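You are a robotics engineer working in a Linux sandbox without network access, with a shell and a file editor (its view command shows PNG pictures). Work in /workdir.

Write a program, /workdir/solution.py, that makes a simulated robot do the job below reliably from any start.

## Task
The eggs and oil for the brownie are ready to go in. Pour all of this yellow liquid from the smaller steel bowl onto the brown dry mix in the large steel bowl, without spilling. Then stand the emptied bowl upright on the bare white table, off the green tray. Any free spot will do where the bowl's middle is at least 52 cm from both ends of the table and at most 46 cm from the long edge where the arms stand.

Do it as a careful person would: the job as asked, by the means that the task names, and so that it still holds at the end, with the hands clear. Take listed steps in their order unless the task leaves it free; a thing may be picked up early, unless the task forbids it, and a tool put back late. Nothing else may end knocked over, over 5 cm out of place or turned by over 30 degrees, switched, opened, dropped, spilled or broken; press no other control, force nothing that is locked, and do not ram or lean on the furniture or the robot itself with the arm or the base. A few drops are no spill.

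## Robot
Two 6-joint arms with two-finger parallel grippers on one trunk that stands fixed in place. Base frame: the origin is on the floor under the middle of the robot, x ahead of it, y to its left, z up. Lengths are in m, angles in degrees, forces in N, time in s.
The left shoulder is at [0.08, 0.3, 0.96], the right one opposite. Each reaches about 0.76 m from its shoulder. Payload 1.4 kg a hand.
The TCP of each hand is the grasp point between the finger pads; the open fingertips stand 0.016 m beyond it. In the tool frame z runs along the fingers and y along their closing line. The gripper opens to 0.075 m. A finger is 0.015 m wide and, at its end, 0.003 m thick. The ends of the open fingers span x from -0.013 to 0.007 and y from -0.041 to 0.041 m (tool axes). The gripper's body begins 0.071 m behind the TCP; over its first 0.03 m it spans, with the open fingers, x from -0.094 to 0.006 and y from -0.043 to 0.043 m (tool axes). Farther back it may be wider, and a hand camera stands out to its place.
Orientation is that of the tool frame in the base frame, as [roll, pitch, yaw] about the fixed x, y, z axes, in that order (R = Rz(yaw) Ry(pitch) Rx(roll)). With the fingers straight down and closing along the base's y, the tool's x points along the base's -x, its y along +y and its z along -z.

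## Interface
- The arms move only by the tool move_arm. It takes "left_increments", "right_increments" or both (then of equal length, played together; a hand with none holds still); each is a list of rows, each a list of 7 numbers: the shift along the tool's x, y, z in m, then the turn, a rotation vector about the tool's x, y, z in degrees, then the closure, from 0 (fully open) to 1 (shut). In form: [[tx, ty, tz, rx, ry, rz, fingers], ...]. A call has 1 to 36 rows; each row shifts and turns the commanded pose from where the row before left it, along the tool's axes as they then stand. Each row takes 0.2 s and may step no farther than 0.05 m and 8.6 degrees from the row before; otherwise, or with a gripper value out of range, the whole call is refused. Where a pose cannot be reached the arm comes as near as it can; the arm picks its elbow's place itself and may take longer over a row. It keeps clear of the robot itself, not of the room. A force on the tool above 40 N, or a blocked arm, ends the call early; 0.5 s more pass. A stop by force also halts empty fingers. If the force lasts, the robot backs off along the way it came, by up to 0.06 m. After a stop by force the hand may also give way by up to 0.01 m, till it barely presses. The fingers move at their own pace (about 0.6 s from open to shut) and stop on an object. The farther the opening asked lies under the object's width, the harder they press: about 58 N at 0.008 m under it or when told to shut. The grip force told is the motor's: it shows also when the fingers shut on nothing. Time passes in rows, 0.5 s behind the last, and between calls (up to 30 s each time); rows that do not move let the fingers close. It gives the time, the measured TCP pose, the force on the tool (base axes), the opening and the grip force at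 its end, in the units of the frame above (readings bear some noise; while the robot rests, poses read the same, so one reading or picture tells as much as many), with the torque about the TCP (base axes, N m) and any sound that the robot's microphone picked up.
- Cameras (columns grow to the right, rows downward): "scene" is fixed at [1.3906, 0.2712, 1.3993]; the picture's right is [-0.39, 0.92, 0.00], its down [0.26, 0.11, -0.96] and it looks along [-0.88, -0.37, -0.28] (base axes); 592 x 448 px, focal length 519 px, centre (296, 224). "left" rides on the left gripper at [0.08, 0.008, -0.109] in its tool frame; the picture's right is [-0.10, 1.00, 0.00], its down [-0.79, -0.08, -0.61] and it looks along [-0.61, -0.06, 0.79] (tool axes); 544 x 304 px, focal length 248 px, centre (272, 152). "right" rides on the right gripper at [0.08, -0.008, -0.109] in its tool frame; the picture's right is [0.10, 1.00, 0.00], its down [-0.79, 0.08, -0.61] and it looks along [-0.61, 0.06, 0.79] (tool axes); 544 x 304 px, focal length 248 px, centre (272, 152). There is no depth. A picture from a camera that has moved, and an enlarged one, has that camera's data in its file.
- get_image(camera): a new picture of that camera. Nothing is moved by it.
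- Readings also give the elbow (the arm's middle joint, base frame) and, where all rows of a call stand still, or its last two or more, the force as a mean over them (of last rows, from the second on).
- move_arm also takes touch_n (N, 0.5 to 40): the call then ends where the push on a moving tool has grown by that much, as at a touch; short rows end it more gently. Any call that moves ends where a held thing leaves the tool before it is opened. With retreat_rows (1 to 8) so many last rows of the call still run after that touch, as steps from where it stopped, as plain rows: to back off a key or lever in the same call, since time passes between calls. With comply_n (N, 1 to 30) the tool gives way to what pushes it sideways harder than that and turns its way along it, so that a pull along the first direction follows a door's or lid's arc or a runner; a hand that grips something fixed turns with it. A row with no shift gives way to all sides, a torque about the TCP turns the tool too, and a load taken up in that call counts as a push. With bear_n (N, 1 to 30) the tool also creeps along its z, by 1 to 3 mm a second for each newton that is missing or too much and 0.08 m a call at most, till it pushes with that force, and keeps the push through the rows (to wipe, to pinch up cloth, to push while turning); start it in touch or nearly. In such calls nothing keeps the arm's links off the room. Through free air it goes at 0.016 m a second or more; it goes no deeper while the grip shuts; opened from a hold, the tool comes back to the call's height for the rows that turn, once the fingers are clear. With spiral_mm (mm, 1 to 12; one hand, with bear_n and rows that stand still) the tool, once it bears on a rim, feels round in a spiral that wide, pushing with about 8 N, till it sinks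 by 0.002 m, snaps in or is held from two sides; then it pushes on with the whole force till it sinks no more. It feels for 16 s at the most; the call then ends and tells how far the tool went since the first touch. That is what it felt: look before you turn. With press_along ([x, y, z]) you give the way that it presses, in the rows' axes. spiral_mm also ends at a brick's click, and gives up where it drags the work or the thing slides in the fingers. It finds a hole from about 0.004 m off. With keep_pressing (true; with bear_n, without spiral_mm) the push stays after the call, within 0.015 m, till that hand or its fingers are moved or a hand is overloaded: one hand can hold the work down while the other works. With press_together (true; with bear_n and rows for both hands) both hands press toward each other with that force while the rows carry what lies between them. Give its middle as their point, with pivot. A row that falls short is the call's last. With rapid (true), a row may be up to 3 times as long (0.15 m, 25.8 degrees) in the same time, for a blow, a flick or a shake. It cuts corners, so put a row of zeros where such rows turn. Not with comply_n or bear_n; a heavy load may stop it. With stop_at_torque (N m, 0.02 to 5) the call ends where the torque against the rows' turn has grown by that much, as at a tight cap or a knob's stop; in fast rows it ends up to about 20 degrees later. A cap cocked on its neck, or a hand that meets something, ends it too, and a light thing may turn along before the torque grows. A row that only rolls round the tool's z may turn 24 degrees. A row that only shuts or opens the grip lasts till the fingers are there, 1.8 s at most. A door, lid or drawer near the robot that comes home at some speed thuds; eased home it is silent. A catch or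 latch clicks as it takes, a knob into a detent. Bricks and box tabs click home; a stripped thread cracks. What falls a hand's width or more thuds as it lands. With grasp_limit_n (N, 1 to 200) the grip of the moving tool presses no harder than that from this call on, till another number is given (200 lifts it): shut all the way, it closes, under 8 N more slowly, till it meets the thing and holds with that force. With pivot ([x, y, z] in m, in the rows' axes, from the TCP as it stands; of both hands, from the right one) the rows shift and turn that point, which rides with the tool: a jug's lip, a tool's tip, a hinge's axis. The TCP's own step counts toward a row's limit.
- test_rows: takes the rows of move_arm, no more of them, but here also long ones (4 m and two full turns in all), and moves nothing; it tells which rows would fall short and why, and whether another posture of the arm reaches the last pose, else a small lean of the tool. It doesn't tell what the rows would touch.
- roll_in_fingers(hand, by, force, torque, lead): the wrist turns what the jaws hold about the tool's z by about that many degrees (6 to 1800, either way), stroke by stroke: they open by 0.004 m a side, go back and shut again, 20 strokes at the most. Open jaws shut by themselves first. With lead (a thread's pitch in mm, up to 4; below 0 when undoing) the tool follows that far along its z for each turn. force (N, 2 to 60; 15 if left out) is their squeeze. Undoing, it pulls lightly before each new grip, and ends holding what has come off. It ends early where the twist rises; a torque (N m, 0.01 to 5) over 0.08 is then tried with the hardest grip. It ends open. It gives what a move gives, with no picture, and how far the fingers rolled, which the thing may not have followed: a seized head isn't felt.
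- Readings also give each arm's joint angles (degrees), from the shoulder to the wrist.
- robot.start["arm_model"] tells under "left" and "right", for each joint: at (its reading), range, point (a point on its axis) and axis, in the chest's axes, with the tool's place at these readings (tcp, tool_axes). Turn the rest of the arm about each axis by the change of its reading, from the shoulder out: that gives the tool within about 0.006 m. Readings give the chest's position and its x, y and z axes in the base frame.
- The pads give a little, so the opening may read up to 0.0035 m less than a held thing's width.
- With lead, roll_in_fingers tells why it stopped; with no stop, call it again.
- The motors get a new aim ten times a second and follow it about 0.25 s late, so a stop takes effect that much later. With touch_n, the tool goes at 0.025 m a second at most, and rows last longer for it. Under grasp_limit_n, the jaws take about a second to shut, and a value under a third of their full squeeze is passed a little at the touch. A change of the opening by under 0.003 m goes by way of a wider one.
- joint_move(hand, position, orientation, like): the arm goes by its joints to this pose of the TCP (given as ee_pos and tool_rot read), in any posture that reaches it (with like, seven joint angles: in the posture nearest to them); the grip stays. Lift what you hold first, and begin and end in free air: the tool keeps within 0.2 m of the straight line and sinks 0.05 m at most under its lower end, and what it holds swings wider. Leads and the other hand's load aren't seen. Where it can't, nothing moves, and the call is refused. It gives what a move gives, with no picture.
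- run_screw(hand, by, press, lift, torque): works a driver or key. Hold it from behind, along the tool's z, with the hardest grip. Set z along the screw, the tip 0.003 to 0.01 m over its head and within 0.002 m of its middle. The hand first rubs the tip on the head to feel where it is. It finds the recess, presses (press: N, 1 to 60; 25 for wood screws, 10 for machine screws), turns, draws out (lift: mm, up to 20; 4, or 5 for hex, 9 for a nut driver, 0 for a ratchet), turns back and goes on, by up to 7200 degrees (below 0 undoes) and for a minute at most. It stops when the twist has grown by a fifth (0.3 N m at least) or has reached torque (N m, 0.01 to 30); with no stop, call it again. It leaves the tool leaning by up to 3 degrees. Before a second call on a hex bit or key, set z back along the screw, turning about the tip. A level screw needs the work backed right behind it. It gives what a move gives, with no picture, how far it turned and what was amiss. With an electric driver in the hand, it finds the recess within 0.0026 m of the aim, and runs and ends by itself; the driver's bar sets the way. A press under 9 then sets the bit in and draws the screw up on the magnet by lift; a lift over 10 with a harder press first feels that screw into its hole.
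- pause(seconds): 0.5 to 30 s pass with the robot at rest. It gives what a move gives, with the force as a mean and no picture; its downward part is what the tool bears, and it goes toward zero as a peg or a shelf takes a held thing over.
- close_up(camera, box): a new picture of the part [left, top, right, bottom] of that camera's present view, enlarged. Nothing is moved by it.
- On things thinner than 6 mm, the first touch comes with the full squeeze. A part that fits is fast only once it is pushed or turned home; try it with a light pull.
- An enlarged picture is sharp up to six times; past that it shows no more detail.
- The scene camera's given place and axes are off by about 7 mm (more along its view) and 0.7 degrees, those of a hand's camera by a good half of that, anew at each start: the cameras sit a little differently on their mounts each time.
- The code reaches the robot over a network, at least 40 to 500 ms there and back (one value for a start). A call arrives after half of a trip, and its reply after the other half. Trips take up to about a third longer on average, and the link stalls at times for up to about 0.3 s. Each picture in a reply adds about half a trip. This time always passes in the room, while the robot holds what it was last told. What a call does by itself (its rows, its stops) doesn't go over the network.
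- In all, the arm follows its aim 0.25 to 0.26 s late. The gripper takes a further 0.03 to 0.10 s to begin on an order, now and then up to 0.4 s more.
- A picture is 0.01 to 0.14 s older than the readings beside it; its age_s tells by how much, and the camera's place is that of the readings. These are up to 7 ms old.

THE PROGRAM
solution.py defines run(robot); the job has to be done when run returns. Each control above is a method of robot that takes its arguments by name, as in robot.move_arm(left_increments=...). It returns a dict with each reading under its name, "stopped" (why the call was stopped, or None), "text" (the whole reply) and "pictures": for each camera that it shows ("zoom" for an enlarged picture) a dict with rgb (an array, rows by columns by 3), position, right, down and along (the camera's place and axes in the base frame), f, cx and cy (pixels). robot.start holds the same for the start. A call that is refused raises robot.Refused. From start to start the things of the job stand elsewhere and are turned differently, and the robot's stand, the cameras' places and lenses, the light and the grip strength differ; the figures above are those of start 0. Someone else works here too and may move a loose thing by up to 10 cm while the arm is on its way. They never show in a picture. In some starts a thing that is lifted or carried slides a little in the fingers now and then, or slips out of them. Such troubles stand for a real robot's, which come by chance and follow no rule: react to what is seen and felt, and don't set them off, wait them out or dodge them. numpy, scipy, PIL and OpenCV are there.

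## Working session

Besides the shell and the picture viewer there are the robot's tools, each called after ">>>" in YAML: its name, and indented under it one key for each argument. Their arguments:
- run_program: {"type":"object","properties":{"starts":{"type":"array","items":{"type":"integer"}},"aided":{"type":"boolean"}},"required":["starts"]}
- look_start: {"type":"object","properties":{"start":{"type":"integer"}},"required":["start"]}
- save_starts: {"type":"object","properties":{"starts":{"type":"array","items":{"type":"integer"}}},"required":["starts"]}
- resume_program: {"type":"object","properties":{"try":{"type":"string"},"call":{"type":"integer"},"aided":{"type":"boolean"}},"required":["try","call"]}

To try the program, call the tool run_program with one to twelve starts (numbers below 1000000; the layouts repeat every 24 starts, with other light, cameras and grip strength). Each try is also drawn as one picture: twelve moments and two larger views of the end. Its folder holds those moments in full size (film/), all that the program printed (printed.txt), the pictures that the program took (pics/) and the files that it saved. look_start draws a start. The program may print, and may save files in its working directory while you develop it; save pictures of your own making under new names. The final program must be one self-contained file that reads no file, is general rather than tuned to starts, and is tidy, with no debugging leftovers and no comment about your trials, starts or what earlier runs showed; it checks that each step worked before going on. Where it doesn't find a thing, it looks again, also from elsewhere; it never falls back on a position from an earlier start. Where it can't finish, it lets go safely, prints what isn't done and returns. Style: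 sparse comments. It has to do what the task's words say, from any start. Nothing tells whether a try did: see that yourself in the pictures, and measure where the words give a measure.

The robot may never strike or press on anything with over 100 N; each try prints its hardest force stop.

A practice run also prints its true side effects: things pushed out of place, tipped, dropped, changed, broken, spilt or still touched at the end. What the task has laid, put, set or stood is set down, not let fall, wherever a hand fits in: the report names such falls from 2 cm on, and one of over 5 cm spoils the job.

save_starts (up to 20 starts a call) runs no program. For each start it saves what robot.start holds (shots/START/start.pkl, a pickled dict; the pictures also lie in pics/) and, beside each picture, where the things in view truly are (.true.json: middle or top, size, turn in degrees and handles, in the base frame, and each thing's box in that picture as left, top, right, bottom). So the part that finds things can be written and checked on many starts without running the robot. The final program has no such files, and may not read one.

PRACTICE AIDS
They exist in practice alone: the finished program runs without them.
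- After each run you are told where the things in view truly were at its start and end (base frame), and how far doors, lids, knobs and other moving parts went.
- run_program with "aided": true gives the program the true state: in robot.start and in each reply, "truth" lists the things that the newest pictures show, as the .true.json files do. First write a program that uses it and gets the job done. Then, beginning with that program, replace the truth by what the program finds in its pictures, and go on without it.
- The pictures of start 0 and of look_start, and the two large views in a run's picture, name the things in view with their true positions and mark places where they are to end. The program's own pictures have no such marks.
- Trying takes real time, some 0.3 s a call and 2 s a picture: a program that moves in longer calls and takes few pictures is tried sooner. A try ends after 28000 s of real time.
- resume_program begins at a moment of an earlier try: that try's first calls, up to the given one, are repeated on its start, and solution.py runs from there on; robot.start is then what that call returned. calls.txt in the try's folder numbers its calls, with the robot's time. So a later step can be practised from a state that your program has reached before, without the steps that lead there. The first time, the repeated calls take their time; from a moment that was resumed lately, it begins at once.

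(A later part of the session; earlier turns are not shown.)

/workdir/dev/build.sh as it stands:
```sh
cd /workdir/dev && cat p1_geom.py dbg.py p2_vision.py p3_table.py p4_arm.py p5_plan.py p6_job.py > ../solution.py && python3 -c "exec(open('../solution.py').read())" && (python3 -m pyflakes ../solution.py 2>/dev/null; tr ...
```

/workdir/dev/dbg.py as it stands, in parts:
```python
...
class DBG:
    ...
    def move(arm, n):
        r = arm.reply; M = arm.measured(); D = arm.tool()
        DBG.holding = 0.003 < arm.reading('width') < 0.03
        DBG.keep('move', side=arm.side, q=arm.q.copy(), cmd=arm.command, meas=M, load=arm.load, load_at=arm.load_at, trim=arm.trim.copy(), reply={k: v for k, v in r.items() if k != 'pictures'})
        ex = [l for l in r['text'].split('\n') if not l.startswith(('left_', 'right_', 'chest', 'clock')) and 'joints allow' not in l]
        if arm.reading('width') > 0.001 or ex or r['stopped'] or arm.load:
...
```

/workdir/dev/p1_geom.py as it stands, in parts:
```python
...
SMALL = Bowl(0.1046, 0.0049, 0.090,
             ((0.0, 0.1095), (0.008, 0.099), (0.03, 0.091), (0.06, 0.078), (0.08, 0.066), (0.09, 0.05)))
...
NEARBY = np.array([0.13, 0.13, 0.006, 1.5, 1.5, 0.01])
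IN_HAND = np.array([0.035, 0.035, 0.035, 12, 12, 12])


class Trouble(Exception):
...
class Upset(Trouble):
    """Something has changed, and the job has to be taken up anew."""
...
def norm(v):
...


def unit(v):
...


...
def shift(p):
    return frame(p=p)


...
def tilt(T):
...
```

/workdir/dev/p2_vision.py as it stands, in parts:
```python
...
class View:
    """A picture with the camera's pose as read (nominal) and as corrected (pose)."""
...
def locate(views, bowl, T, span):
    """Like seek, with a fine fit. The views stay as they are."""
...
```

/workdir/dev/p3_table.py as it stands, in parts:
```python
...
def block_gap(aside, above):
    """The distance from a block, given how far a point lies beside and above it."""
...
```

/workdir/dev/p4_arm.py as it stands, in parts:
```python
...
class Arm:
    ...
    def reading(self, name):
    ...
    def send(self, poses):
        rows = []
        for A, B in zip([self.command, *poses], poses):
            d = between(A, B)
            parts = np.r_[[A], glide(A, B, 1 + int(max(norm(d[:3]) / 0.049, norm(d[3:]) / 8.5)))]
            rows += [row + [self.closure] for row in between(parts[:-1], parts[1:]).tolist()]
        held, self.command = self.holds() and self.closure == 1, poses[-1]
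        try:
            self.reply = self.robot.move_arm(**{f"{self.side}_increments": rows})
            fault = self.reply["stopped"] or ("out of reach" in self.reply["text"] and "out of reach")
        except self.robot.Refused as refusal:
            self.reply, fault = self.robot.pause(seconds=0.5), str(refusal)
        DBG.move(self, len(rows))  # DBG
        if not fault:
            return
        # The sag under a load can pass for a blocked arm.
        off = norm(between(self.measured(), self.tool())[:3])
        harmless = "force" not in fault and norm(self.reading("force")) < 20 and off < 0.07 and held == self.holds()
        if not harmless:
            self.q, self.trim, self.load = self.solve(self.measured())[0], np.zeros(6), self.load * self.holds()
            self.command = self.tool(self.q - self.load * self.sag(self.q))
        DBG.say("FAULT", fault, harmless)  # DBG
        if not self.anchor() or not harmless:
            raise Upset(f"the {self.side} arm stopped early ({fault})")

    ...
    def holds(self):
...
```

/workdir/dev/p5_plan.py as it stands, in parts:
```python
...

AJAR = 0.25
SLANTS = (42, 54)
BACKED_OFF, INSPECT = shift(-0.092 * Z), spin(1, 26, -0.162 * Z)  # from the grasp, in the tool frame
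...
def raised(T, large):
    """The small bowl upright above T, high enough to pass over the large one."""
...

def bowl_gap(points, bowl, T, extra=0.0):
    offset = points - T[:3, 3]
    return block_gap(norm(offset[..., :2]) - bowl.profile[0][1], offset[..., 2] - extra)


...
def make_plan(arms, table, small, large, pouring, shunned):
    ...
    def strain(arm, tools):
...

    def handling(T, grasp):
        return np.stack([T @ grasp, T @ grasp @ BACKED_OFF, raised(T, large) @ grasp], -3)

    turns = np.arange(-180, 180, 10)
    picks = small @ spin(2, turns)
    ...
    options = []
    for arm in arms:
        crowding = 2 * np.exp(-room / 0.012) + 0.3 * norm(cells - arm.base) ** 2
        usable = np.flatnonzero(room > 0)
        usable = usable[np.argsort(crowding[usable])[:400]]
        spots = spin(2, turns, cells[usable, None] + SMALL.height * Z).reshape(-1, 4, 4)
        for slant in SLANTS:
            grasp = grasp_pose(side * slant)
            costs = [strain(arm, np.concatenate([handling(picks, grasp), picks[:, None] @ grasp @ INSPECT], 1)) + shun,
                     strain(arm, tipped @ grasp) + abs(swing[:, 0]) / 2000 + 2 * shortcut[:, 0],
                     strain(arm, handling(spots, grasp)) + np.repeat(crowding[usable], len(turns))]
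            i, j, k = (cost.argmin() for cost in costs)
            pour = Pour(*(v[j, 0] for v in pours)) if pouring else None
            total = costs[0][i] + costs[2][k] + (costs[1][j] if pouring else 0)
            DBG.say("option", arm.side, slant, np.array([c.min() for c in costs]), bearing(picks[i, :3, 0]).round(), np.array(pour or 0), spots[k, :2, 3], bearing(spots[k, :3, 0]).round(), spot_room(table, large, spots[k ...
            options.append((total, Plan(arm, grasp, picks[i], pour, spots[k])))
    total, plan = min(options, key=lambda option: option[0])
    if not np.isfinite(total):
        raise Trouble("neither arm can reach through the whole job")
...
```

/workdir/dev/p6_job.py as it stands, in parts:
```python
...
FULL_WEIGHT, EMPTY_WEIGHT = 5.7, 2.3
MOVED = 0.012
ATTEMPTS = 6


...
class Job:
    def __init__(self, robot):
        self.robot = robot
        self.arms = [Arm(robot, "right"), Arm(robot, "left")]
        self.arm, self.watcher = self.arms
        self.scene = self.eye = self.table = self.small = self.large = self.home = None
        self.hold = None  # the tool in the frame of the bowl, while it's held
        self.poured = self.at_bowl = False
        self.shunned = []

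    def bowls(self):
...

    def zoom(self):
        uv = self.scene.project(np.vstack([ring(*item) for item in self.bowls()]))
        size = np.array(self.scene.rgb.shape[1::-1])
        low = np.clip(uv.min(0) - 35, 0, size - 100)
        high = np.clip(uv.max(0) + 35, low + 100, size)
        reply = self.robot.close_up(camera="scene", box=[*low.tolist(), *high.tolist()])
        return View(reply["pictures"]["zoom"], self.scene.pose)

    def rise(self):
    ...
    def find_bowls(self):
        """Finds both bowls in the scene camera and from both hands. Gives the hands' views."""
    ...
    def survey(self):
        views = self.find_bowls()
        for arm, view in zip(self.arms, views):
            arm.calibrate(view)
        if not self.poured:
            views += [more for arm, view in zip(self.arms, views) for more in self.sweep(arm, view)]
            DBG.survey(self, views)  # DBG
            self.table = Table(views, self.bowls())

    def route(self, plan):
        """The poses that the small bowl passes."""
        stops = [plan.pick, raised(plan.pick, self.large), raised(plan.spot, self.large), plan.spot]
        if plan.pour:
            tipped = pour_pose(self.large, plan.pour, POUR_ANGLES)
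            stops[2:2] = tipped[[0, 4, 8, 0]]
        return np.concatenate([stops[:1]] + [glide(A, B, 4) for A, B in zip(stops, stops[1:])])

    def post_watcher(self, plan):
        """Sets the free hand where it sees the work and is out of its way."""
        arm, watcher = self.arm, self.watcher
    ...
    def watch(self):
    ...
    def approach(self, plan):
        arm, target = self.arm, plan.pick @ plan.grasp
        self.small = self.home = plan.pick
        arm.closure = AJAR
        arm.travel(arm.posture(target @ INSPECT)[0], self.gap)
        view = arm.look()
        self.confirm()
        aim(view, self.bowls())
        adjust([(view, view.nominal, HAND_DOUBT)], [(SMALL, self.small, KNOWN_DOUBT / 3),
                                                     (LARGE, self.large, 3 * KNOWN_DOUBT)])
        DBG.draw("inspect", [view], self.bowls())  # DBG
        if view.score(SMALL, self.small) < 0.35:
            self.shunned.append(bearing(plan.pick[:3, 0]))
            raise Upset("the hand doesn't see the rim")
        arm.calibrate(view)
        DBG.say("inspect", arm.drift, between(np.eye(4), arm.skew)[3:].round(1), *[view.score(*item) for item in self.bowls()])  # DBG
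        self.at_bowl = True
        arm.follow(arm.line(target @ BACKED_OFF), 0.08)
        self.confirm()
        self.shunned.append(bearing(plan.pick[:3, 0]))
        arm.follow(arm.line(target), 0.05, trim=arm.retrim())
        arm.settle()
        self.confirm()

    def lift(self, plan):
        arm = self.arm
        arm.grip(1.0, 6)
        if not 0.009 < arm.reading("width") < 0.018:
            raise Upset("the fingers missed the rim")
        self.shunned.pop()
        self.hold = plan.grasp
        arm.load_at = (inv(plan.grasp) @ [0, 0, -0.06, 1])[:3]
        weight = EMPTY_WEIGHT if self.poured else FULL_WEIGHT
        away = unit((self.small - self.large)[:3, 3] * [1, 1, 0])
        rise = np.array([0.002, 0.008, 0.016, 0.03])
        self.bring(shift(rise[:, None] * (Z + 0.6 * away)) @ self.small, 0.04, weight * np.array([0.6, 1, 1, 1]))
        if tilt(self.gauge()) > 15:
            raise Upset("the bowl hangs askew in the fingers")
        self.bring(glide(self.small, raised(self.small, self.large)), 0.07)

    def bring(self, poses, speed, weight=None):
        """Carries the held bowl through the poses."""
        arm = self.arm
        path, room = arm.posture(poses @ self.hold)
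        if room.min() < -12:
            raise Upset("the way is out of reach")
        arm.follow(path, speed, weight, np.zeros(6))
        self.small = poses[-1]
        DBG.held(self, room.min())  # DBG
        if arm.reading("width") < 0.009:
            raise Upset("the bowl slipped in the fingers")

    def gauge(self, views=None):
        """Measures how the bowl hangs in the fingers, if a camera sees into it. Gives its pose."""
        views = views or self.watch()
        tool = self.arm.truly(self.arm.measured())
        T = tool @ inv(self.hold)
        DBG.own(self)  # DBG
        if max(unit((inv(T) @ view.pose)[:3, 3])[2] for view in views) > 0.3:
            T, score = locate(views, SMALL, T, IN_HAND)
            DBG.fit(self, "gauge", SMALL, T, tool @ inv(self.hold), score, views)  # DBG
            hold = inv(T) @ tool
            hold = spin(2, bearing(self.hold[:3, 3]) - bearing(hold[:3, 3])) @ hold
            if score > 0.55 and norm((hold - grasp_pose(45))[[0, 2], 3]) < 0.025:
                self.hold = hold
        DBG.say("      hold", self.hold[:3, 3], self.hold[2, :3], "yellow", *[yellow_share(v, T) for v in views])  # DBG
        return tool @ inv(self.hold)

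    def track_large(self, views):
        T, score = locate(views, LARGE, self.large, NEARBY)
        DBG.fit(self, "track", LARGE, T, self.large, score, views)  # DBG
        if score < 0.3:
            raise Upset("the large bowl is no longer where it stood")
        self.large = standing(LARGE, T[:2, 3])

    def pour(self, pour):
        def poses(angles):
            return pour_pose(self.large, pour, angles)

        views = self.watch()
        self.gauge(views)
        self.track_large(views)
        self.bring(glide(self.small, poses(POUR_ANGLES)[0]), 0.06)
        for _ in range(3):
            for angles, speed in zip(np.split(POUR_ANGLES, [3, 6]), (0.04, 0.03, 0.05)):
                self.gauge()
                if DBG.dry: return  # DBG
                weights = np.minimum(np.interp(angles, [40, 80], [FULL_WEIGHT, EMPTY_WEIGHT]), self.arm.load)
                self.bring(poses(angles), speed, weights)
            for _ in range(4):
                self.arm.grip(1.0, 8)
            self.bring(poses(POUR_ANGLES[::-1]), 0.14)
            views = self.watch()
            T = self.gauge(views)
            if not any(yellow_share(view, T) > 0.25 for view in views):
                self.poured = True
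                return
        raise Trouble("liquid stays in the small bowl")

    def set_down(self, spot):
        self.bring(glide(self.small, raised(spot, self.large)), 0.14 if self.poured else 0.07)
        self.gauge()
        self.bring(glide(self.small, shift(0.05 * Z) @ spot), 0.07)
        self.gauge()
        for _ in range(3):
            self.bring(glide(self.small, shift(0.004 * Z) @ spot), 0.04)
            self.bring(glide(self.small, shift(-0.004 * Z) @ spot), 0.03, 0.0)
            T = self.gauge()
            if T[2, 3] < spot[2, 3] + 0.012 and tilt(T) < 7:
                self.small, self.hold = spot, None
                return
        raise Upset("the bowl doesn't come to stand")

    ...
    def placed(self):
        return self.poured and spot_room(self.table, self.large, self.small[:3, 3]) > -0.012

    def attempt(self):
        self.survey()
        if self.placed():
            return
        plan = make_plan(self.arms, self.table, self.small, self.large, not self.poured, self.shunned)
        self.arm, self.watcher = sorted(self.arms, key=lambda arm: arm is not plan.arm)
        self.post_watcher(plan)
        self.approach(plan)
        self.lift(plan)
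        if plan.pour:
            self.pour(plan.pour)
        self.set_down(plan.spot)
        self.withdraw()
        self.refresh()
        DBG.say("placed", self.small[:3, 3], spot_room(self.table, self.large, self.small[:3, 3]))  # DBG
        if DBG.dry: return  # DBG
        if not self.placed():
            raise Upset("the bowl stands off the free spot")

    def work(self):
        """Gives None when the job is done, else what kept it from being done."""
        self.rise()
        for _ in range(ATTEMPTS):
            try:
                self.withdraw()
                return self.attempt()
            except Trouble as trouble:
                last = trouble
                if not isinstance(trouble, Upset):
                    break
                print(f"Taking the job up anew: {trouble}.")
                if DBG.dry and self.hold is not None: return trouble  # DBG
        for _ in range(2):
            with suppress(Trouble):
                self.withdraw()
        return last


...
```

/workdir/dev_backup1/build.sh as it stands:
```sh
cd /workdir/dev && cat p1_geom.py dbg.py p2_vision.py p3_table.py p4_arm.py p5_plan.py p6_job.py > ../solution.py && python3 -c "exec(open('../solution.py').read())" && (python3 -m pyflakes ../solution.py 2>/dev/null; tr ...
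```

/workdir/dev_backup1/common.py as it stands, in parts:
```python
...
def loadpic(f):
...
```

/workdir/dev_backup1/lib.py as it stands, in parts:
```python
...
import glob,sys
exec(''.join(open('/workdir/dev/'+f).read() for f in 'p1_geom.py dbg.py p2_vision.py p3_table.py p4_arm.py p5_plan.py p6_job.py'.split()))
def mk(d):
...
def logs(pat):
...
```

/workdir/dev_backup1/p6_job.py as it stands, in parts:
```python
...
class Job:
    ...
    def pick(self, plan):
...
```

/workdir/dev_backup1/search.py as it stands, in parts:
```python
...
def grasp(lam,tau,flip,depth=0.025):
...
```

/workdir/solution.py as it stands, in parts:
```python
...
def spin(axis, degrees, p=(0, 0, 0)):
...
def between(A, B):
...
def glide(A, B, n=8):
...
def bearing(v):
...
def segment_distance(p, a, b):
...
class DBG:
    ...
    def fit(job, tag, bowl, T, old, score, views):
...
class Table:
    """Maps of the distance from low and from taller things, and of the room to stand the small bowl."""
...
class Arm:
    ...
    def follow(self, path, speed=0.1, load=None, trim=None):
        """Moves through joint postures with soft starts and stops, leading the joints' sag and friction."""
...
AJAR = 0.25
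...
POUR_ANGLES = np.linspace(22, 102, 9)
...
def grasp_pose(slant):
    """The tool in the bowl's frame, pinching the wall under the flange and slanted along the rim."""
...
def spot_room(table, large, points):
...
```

View /tmp/a.png

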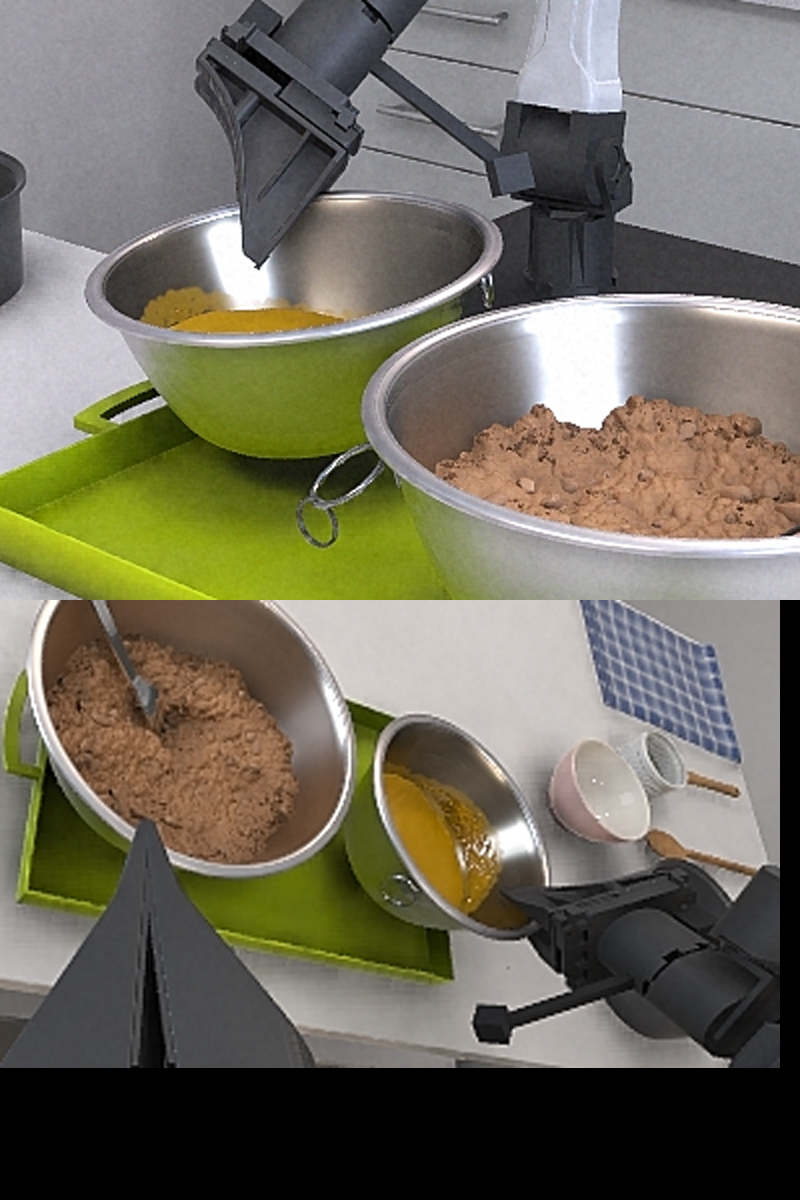

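```bash
cd /workdir/dev; python3 - <<'E'
def sub(f,pairs):
    s=open(f).read()
    for a,b in pairs:
        assert s.count(a)==1,(f,a,s.count(a))
        s=s.replace(a,b)
    open(f,'w').write(s)
open('sub.py','w').write('''def sub(f,pairs):
    s=open(f).read()
    for a,b in pairs:
        assert s.count(a)==1,(f,a,s.count(a))
        s=s.replace(a,b)
    open(f,'w').write(s)
''')
sub('p1_geom.py',[('''IN_HAND = np.array([0.035, 0.035, 0.035, 12, 12, 12])
''','''IN_HAND = np.array([0.035, 0.035, 0.035, 12, 12, 12])
FALLEN = np.array([0.07, 0.07, 0.025, 32, 32, 0.01])
''')])
sub('p4_arm.py',[('''        DBG.move(self, len(rows))  # DBG
        if not fault:
            return
''','''        DBG.move(self, len(rows))  # DBG
        lost = held and not self.holds()
        if not (fault or lost):
            return
'''),('''        harmless = "force" not in fault and norm(self.reading("force")) < 20 and off < 0.07 and held == self.holds()
''','''        harmless = not lost and "force" not in fault and norm(self.reading("force")) < 20 and off < 0.07
'''),('''            raise Upset(f"the {self.side} arm stopped early ({fault})")''','''            raise Upset("the bowl slipped out of the fingers" if lost else f"the arm stopped early ({fault})")''')])
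sub('p5_plan.py',[('AJAR = 0.25\nSLANTS = (42, 54)','AJAR = 0.32\nSLANTS = (42, 48, 54)'),
('''def bowl_gap(points''','''def over(arm, T, large):
    """Where the small bowl begins to come down to T."""
    return shift(0.04 * unit((arm.base - T[..., :3, 3]) * [1, 1, 0])) @ raised(T, large)


def bowl_gap(points'''),
('''    return block_gap(norm(offset[..., :2]) - bowl.profile[0][1], offset[..., 2] - extra)''','''    return block_gap(norm(offset[..., :2]) - bowl.profile[0][1], offset @ T[:3, 2] - extra)'''),
('''    def handling(T, grasp):
        return np.stack([T @ grasp, T @ grasp @ BACKED_OFF, raised(T, large) @ grasp], -3)

''',''),
('''            costs = [strain(arm, np.concatenate([handling(picks, grasp), picks[:, None] @ grasp @ INSPECT], 1)) + shun,
''','''            taking = [picks @ grasp, picks @ grasp @ BACKED_OFF, picks @ grasp @ INSPECT, raised(picks, large) @ grasp]
            leaving = [spots @ grasp, spots @ grasp @ BACKED_OFF, over(arm, spots, large) @ grasp]
            costs = [strain(arm, np.stack(taking, 1)) + shun + 0.1 * (slant - SLANTS[0]),
'''),
('strain(arm, handling(spots, grasp))','strain(arm, np.stack(leaving, 1))')])
E
python3 t8.py; python3 - <<'E'
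import sys; sys.path.insert(0,'/workdir/dev')
from lib import *
import time
for name,log,T in logs('016_start80'):
    e=[e for e in log if e['kind']=='draw' and e['n']==35][0]
    v0=[mk(v) for v in e['views']]
    d='/workdir/runs/016_start80/pics/'
    views=[View(loadpic(d+'044_left.png'),v0[0].pose),View(loadpic(d+'045_zoom.png'),v0[1].pose)]
    home=[e for e in log if e['kind']=='survey'][0]['small']
    for k in range(6):
        t=time.time();Tt,sc=locate(views,SMALL,shift(np.r_[np.random.normal(size=2)*.01,0])@home,FALLEN)
        print((Tt@[0,0,-.044,1])[:3],Tt[:3,3],tilt(Tt),sc,time.time()-t)
E
```

```text
0 [ 0.5   -0.161] right 42 [0.426 0.171 0.496] -120.0 [-120.     120.     160.       0.035] [ 0.402 -0.352] -130.0 0.019 | other 3.1
1 [ 0.532 -0.23 ] right 42 [0.444 0.121 0.832] -120.0 [-130.  100.  120.    0.] [0.402 0.236] -110.0 0.022 | other inf
2 [ 0.486 -0.111] right 42 [0.418 0.233 1.118] -120.0 [-120.    120.    160.      0.07] [ 0.438 -0.316] -130.0 0.008 | other 3.16
3 [ 0.442 -0.161] right 42 [0.451 0.053 0.828] -120.0 [-130.  110.  150.    0.] [ 0.714 -0.316] -150.0 0.022 | other 2.24
4 [ 0.487 -0.161] right 42 [0.429 0.14  0.526] -120.0 [-130.     110.     130.       0.035] [ 0.402 -0.352] -130.0 0.018 | other 2.54
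5 [ 0.532 -0.158] right 42 [0.42  0.23  0.106] -120.0 [-120.    120.    140.      0.07] [ 0.438 -0.4  ] -140.0 0.058 | other inf
6 [ 0.532 -0.26 ] right 42 [0.464 0.075 0.551] -120.0 [-130.  100.  120.    0.] [0.414 0.236] -100.0 0.034 | other inf
7 [ 0.518 -0.011] left 42 [0.525 0.022 1.069] -180.0 [-140.   70.   90.    0.] [ 0.45  -0.208] 160.0 0.012 | other 3.0
8 [ 0.484 -0.161] right 42 [0.43  0.134 0.608] -120.0 [-130.  110.  130.    0.] [ 0.402 -0.352] -130.0 0.016 | other 2.42
9 [ 0.597 -0.211] right 42 [0.434 0.315 0.245] -120.0 [-120.    110.    130.      0.07] [ 0.414 -0.388] -130.0 0.031 | other inf
10 [ 0.387 -0.161] right 42 [0.531 0.03  0.32 ] -120.0 [-130.  130.  150.    0.] [ 0.69  -0.292] -150.0 0.044 | other 1.19
11 [ 0.582 -0.3  ] right 42 [0.502 0.163 0.48 ] -120.0 [-130.     100.     120.       0.035] [0.462 0.176] -110.0 0.031 | other inf
12 [ 0.508 -0.211] right 42 [0.442 0.093 0.923] -120.0 [-130.  100.  140.    0.] [ 0.45  -0.412] -140.0 0.011 | other inf
13 [ 0.49  -0.161] right 42 [0.428 0.147 1.116] -120.0 [-130.     110.     130.       0.035] [ 0.438 -0.364] -130.0 0.008 | other 2.97
14 [ 0.598 -0.211] right 42 [0.434 0.32  0.237] -120.0 [-120.    110.    130.      0.07] [ 0.414 -0.388] -130.0 0.031 | other inf
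15 [ 0.532 -0.269] right 42 [0.472 0.066 0.493] -120.0 [-130.  100.  120.    0.] [0.414 0.212] -110.0 0.034 | other inf
16 [ 0.532 -0.214] right 42 [0.437 0.157 1.002] -120.0 [-130.     110.     130.       0.035] [0.402 0.248] -100.0 0.022 | other inf
17 [ 0.582 -0.031] left 48 [1.102 0.034 0.633] -180.0 [-140.   60.   80.    0.] [ 0.462 -0.232] 160.0 0.029 | other inf
18 [ 0.603 -0.161] right 48 [0.836 0.404 0.199] -120.0 [-120.    110.    130.      0.07] [ 0.414 -0.34 ] -130.0 0.034 | other inf
19 [ 0.532 -0.218] right 42 [0.439 0.151 0.985] -120.0 [-130.     100.     120.       0.035] [0.402 0.236] -110.0 0.018 | other inf
20 [ 0.464 -0.161] right 42 [0.438 0.074 0.7  ] -120.0 [-130.  110.  130.    0.] [ 0.402 -0.364] -130.0 0.014 | other 2.0
21 [ 0.582 -0.207] right 48 [0.828 0.226 1.231] -120.0 [-130.    100.    120.      0.07] [0.45  0.248] -100.0 0.019 | other inf
22 [ 0.532 -0.298] right 42 [0.505 0.048 0.352] -120.0 [-130.  100.  120.    0.] [0.426 0.2  ] -110.0 0.042 | other inf
23 [ 0.532 -0.23 ] right 42 [0.445 0.124 0.207] -120.0 [-130.  100.  120.    0.] [ 0.414 -0.436] -140.0 0.034 | other inf
[ 0.483 -0.167  0.974] [ 0.486 -0.171  1.018] 6.863551661256469 0.72044635 0.29291677474975586
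[ 0.483 -0.167  0.974] [ 0.487 -0.171  1.018] 6.993682040723967 0.7209066 0.2731900215148926
[ 0.483 -0.167  0.974] [ 0.487 -0.171  1.018] 7.008541827727423 0.72178024 0.278564453125
[ 0.483 -0.168  0.974] [ 0.486 -0.171  1.018] 6.9857176293104155 0.721844 0.2693042755126953
[ 0.483 -0.167  0.974] [ 0.487 -0.171  1.018] 6.737133437769847 0.71981746 0.2746586799621582
[ 0.482 -0.168  0.974] [ 0.486 -0.171  1.018] 6.958705566176667 0.72156596 0.27144861221313477
```

```bash
cd /workdir/dev; python3 - <<'E'
from sub import sub
sub('p6_job.py',[('''MOVED = 0.012
ATTEMPTS = 6
''','''MOVED, SLID = 0.012, 0.011
ATTEMPTS, REGRASPS = 8, 3
'''),
('''        self.scene = self.eye = self.table = self.small = self.large = self.home = None
        self.hold = None  # the tool in the frame of the bowl, while it's held
        self.poured = self.at_bowl = False
        self.shunned = []
''','''        self.scene = self.eye = self.table = self.small = self.large = self.home = None
        self.grasp = self.hold = None  # the tool in the held bowl's frame, as meant and as seen
        self.poured = self.at_bowl = False
        self.shunned, self.regrasps = [], 0
'''),
('''        self.small = self.home = plan.pick
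        arm.closure = AJAR
''','''        self.small, self.home = plan.pick, spin(2, bearing(plan.pick[:3, 0]), self.home[:3, 3])
        arm.closure = AJAR
'''),
('''        self.hold = plan.grasp
''','''        self.grasp = self.hold = plan.grasp
'''),
('''        rise = np.array([0.002, 0.008, 0.016, 0.03])
        self.bring(shift(rise[:, None] * (Z + 0.6 * away)) @ self.small, 0.04, weight * np.array([0.6, 1, 1, 1]))
        if tilt(self.gauge()) > 15:
            raise Upset("the bowl hangs askew in the fingers")
        self.bring(glide(self.small, raised(self.small, self.large)), 0.07)
''','''        rise = np.array([[0.002], [0.008], [0.016], [0.03]])
        poses = shift(rise * Z + np.minimum(0.7 * rise, 0.014) * away) @ self.small
        self.bring(poses, 0.04, weight * np.array([0.6, 1, 1, 1]))
        self.check_hold()
        self.bring(glide(self.small, raised(self.small, self.large)), 0.07)
'''),
('''    def track_large(self, views):''','''    def check_hold(self, views=None):
        self.gauge(views)
        change = between(self.grasp, self.hold)
        if self.regrasps < REGRASPS and ((self.hold - self.grasp)[2, 3] > SLID or norm(change[3:]) > 15):
            self.regrasps += 1
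            raise Upset("the bowl has slid in the fingers")

    def track_large(self, views):'''),
('''            if score > 0.55 and norm((hold - grasp_pose(45))[[0, 2], 3]) < 0.025:
''','''            if score > 0.55 and segment_distance(hold[:3, 3], self.grasp[:3, 3], SMALL.radius * X) < 0.02:
'''),
('''        views = self.watch()
        self.gauge(views)
        self.track_large(views)
        self.bring(glide(self.small, poses(POUR_ANGLES)[0]), 0.06)
        for _ in range(3):
            for angles, speed in zip(np.split(POUR_ANGLES, [3, 6]), (0.04, 0.03, 0.05)):
                self.gauge()
                if DBG.dry: return  # DBG
                weights = np.minimum(np.interp(angles, [40, 80], [FULL_WEIGHT, EMPTY_WEIGHT]), self.arm.load)
                self.bring(poses(angles), speed, weights)
''','''        def check():
            views = self.watch()
            self.check_hold(views)
            self.track_large(views)

        check()
        self.bring(glide(self.small, poses(POUR_ANGLES)[0]), 0.06)
        check()
        if DBG.dry: return  # DBG
        for _ in range(3):
            for angles, speed in zip(np.split(POUR_ANGLES, [3, 6]), (0.04, 0.03, 0.05)):
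                weights = np.minimum(np.interp(angles, [40, 80], [FULL_WEIGHT, EMPTY_WEIGHT]), self.arm.load)
                self.bring(poses(angles), speed, weights)
                if angles[-1] < POUR_ANGLES[-1]:
                    self.gauge()
'''),
('''        self.bring(glide(self.small, raised(spot, self.large)), 0.14 if self.poured else 0.07)
        self.gauge()
        self.bring(glide(self.small, shift(0.05 * Z) @ spot), 0.07)
        self.gauge()
''','''        offset = (self.small - spot)[:3, 3]
        if norm(offset[:2]) > 0.04:
            self.bring(glide(self.small, over(self.arm, spot, self.large)), 0.14 if self.poured else 0.07)
            self.gauge()
        if norm(offset) > 0.06:
            self.bring(glide(self.small, shift(0.05 * Z) @ spot), 0.07)
            self.gauge()
'''),
('''            T = self.gauge()
            self.bring(glide(T, raised(T, self.large)), 0.06, EMPTY_WEIGHT if self.poured else FULL_WEIGHT)
            self.set_down(self.home)
''','''            self.small = self.gauge()
            if norm((self.small - self.home)[:2, 3]) > 0.04:
                self.bring(glide(self.small, raised(self.small, self.large)), 0.06, self.weight())
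            self.set_down(self.home)
'''),
('''        weight = EMPTY_WEIGHT if self.poured else FULL_WEIGHT
''',''),
('weight * np.array([0.6, 1, 1, 1])','self.weight() * np.array([0.6, 1, 1, 1])'),
('''    def zoom(self):''','''    def weight(self):
        return EMPTY_WEIGHT if self.poured else FULL_WEIGHT

    def away(self):
        return unit((self.small - self.large)[:3, 3] * [1, 1, 0])

    def zoom(self):'''),
('''        away = unit((self.small - self.large)[:3, 3] * [1, 1, 0])
        rise''','''        rise'''),
('0.014) * away)','0.014) * self.away())'),
('''            self.table = Table(views, self.bowls())
''','''            self.table = Table(views, self.bowls())
        self.home = shift(0.005 * self.away()) @ self.small

    def find_leaning(self):
        """Tells whether the small bowl has come to lean on something, and notes how."""
        T, score = locate(self.watch(), SMALL, self.home, FALLEN)
        DBG.fit(self, "leaning", SMALL, T, self.home, score, self.watch())  # DBG
        if score < 0.55 or tilt(T) < 5:
            return False
        self.small = T
        return True
'''),
('''        self.survey()
        if self.placed():
            return
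''','''        if self.eye is None or not self.find_leaning():
            self.survey()
        if self.placed():
            return
'''),
('''        views = self.find_bowls()
        for arm, view in zip(self.arms, views):
''','''        self.eye = None
        views = self.find_bowls()
        for arm, view in zip(self.arms, views):
'''),
('''        return self.poured and spot_room(self.table, self.large, self.small[:3, 3]) > -0.012
''','''        return self.poured and tilt(self.small) < 5 and spot_room(self.table, self.large, self.small[:3, 3]) > -0.012
'''),
('''            self.pour(plan.pour)
        self.set_down(plan.spot)
''','''            self.pour(plan.pour)
        self.home = plan.spot
        self.set_down(plan.spot)
'''),
('''                if DBG.dry and self.hold is not None: return trouble  # DBG
''',''),
])
E
bash build.sh; printf '\nDBG.dry = True\n' >> ../solution.py
```

```text
(no output)
```

```bash
cd /workdir/dev; python3 - <<'E'
from sub import sub
sub('p6_job.py',[('''        arm.follow(path, speed, weight, np.zeros(6))
''','''        width = arm.reading("width")
        arm.follow(path, speed, weight, np.zeros(6))
'''),('''        if arm.reading("width") < 0.009:
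            raise Upset("the bowl slipped in the fingers")''','''        if arm.reading("width") < width - 0.0015:
            raise Upset("the rim has slid to the fingertips")''')])
E
bash build.sh; printf '\nDBG.dry = True\n' >> ../solution.py
```

```text
(no output)
```

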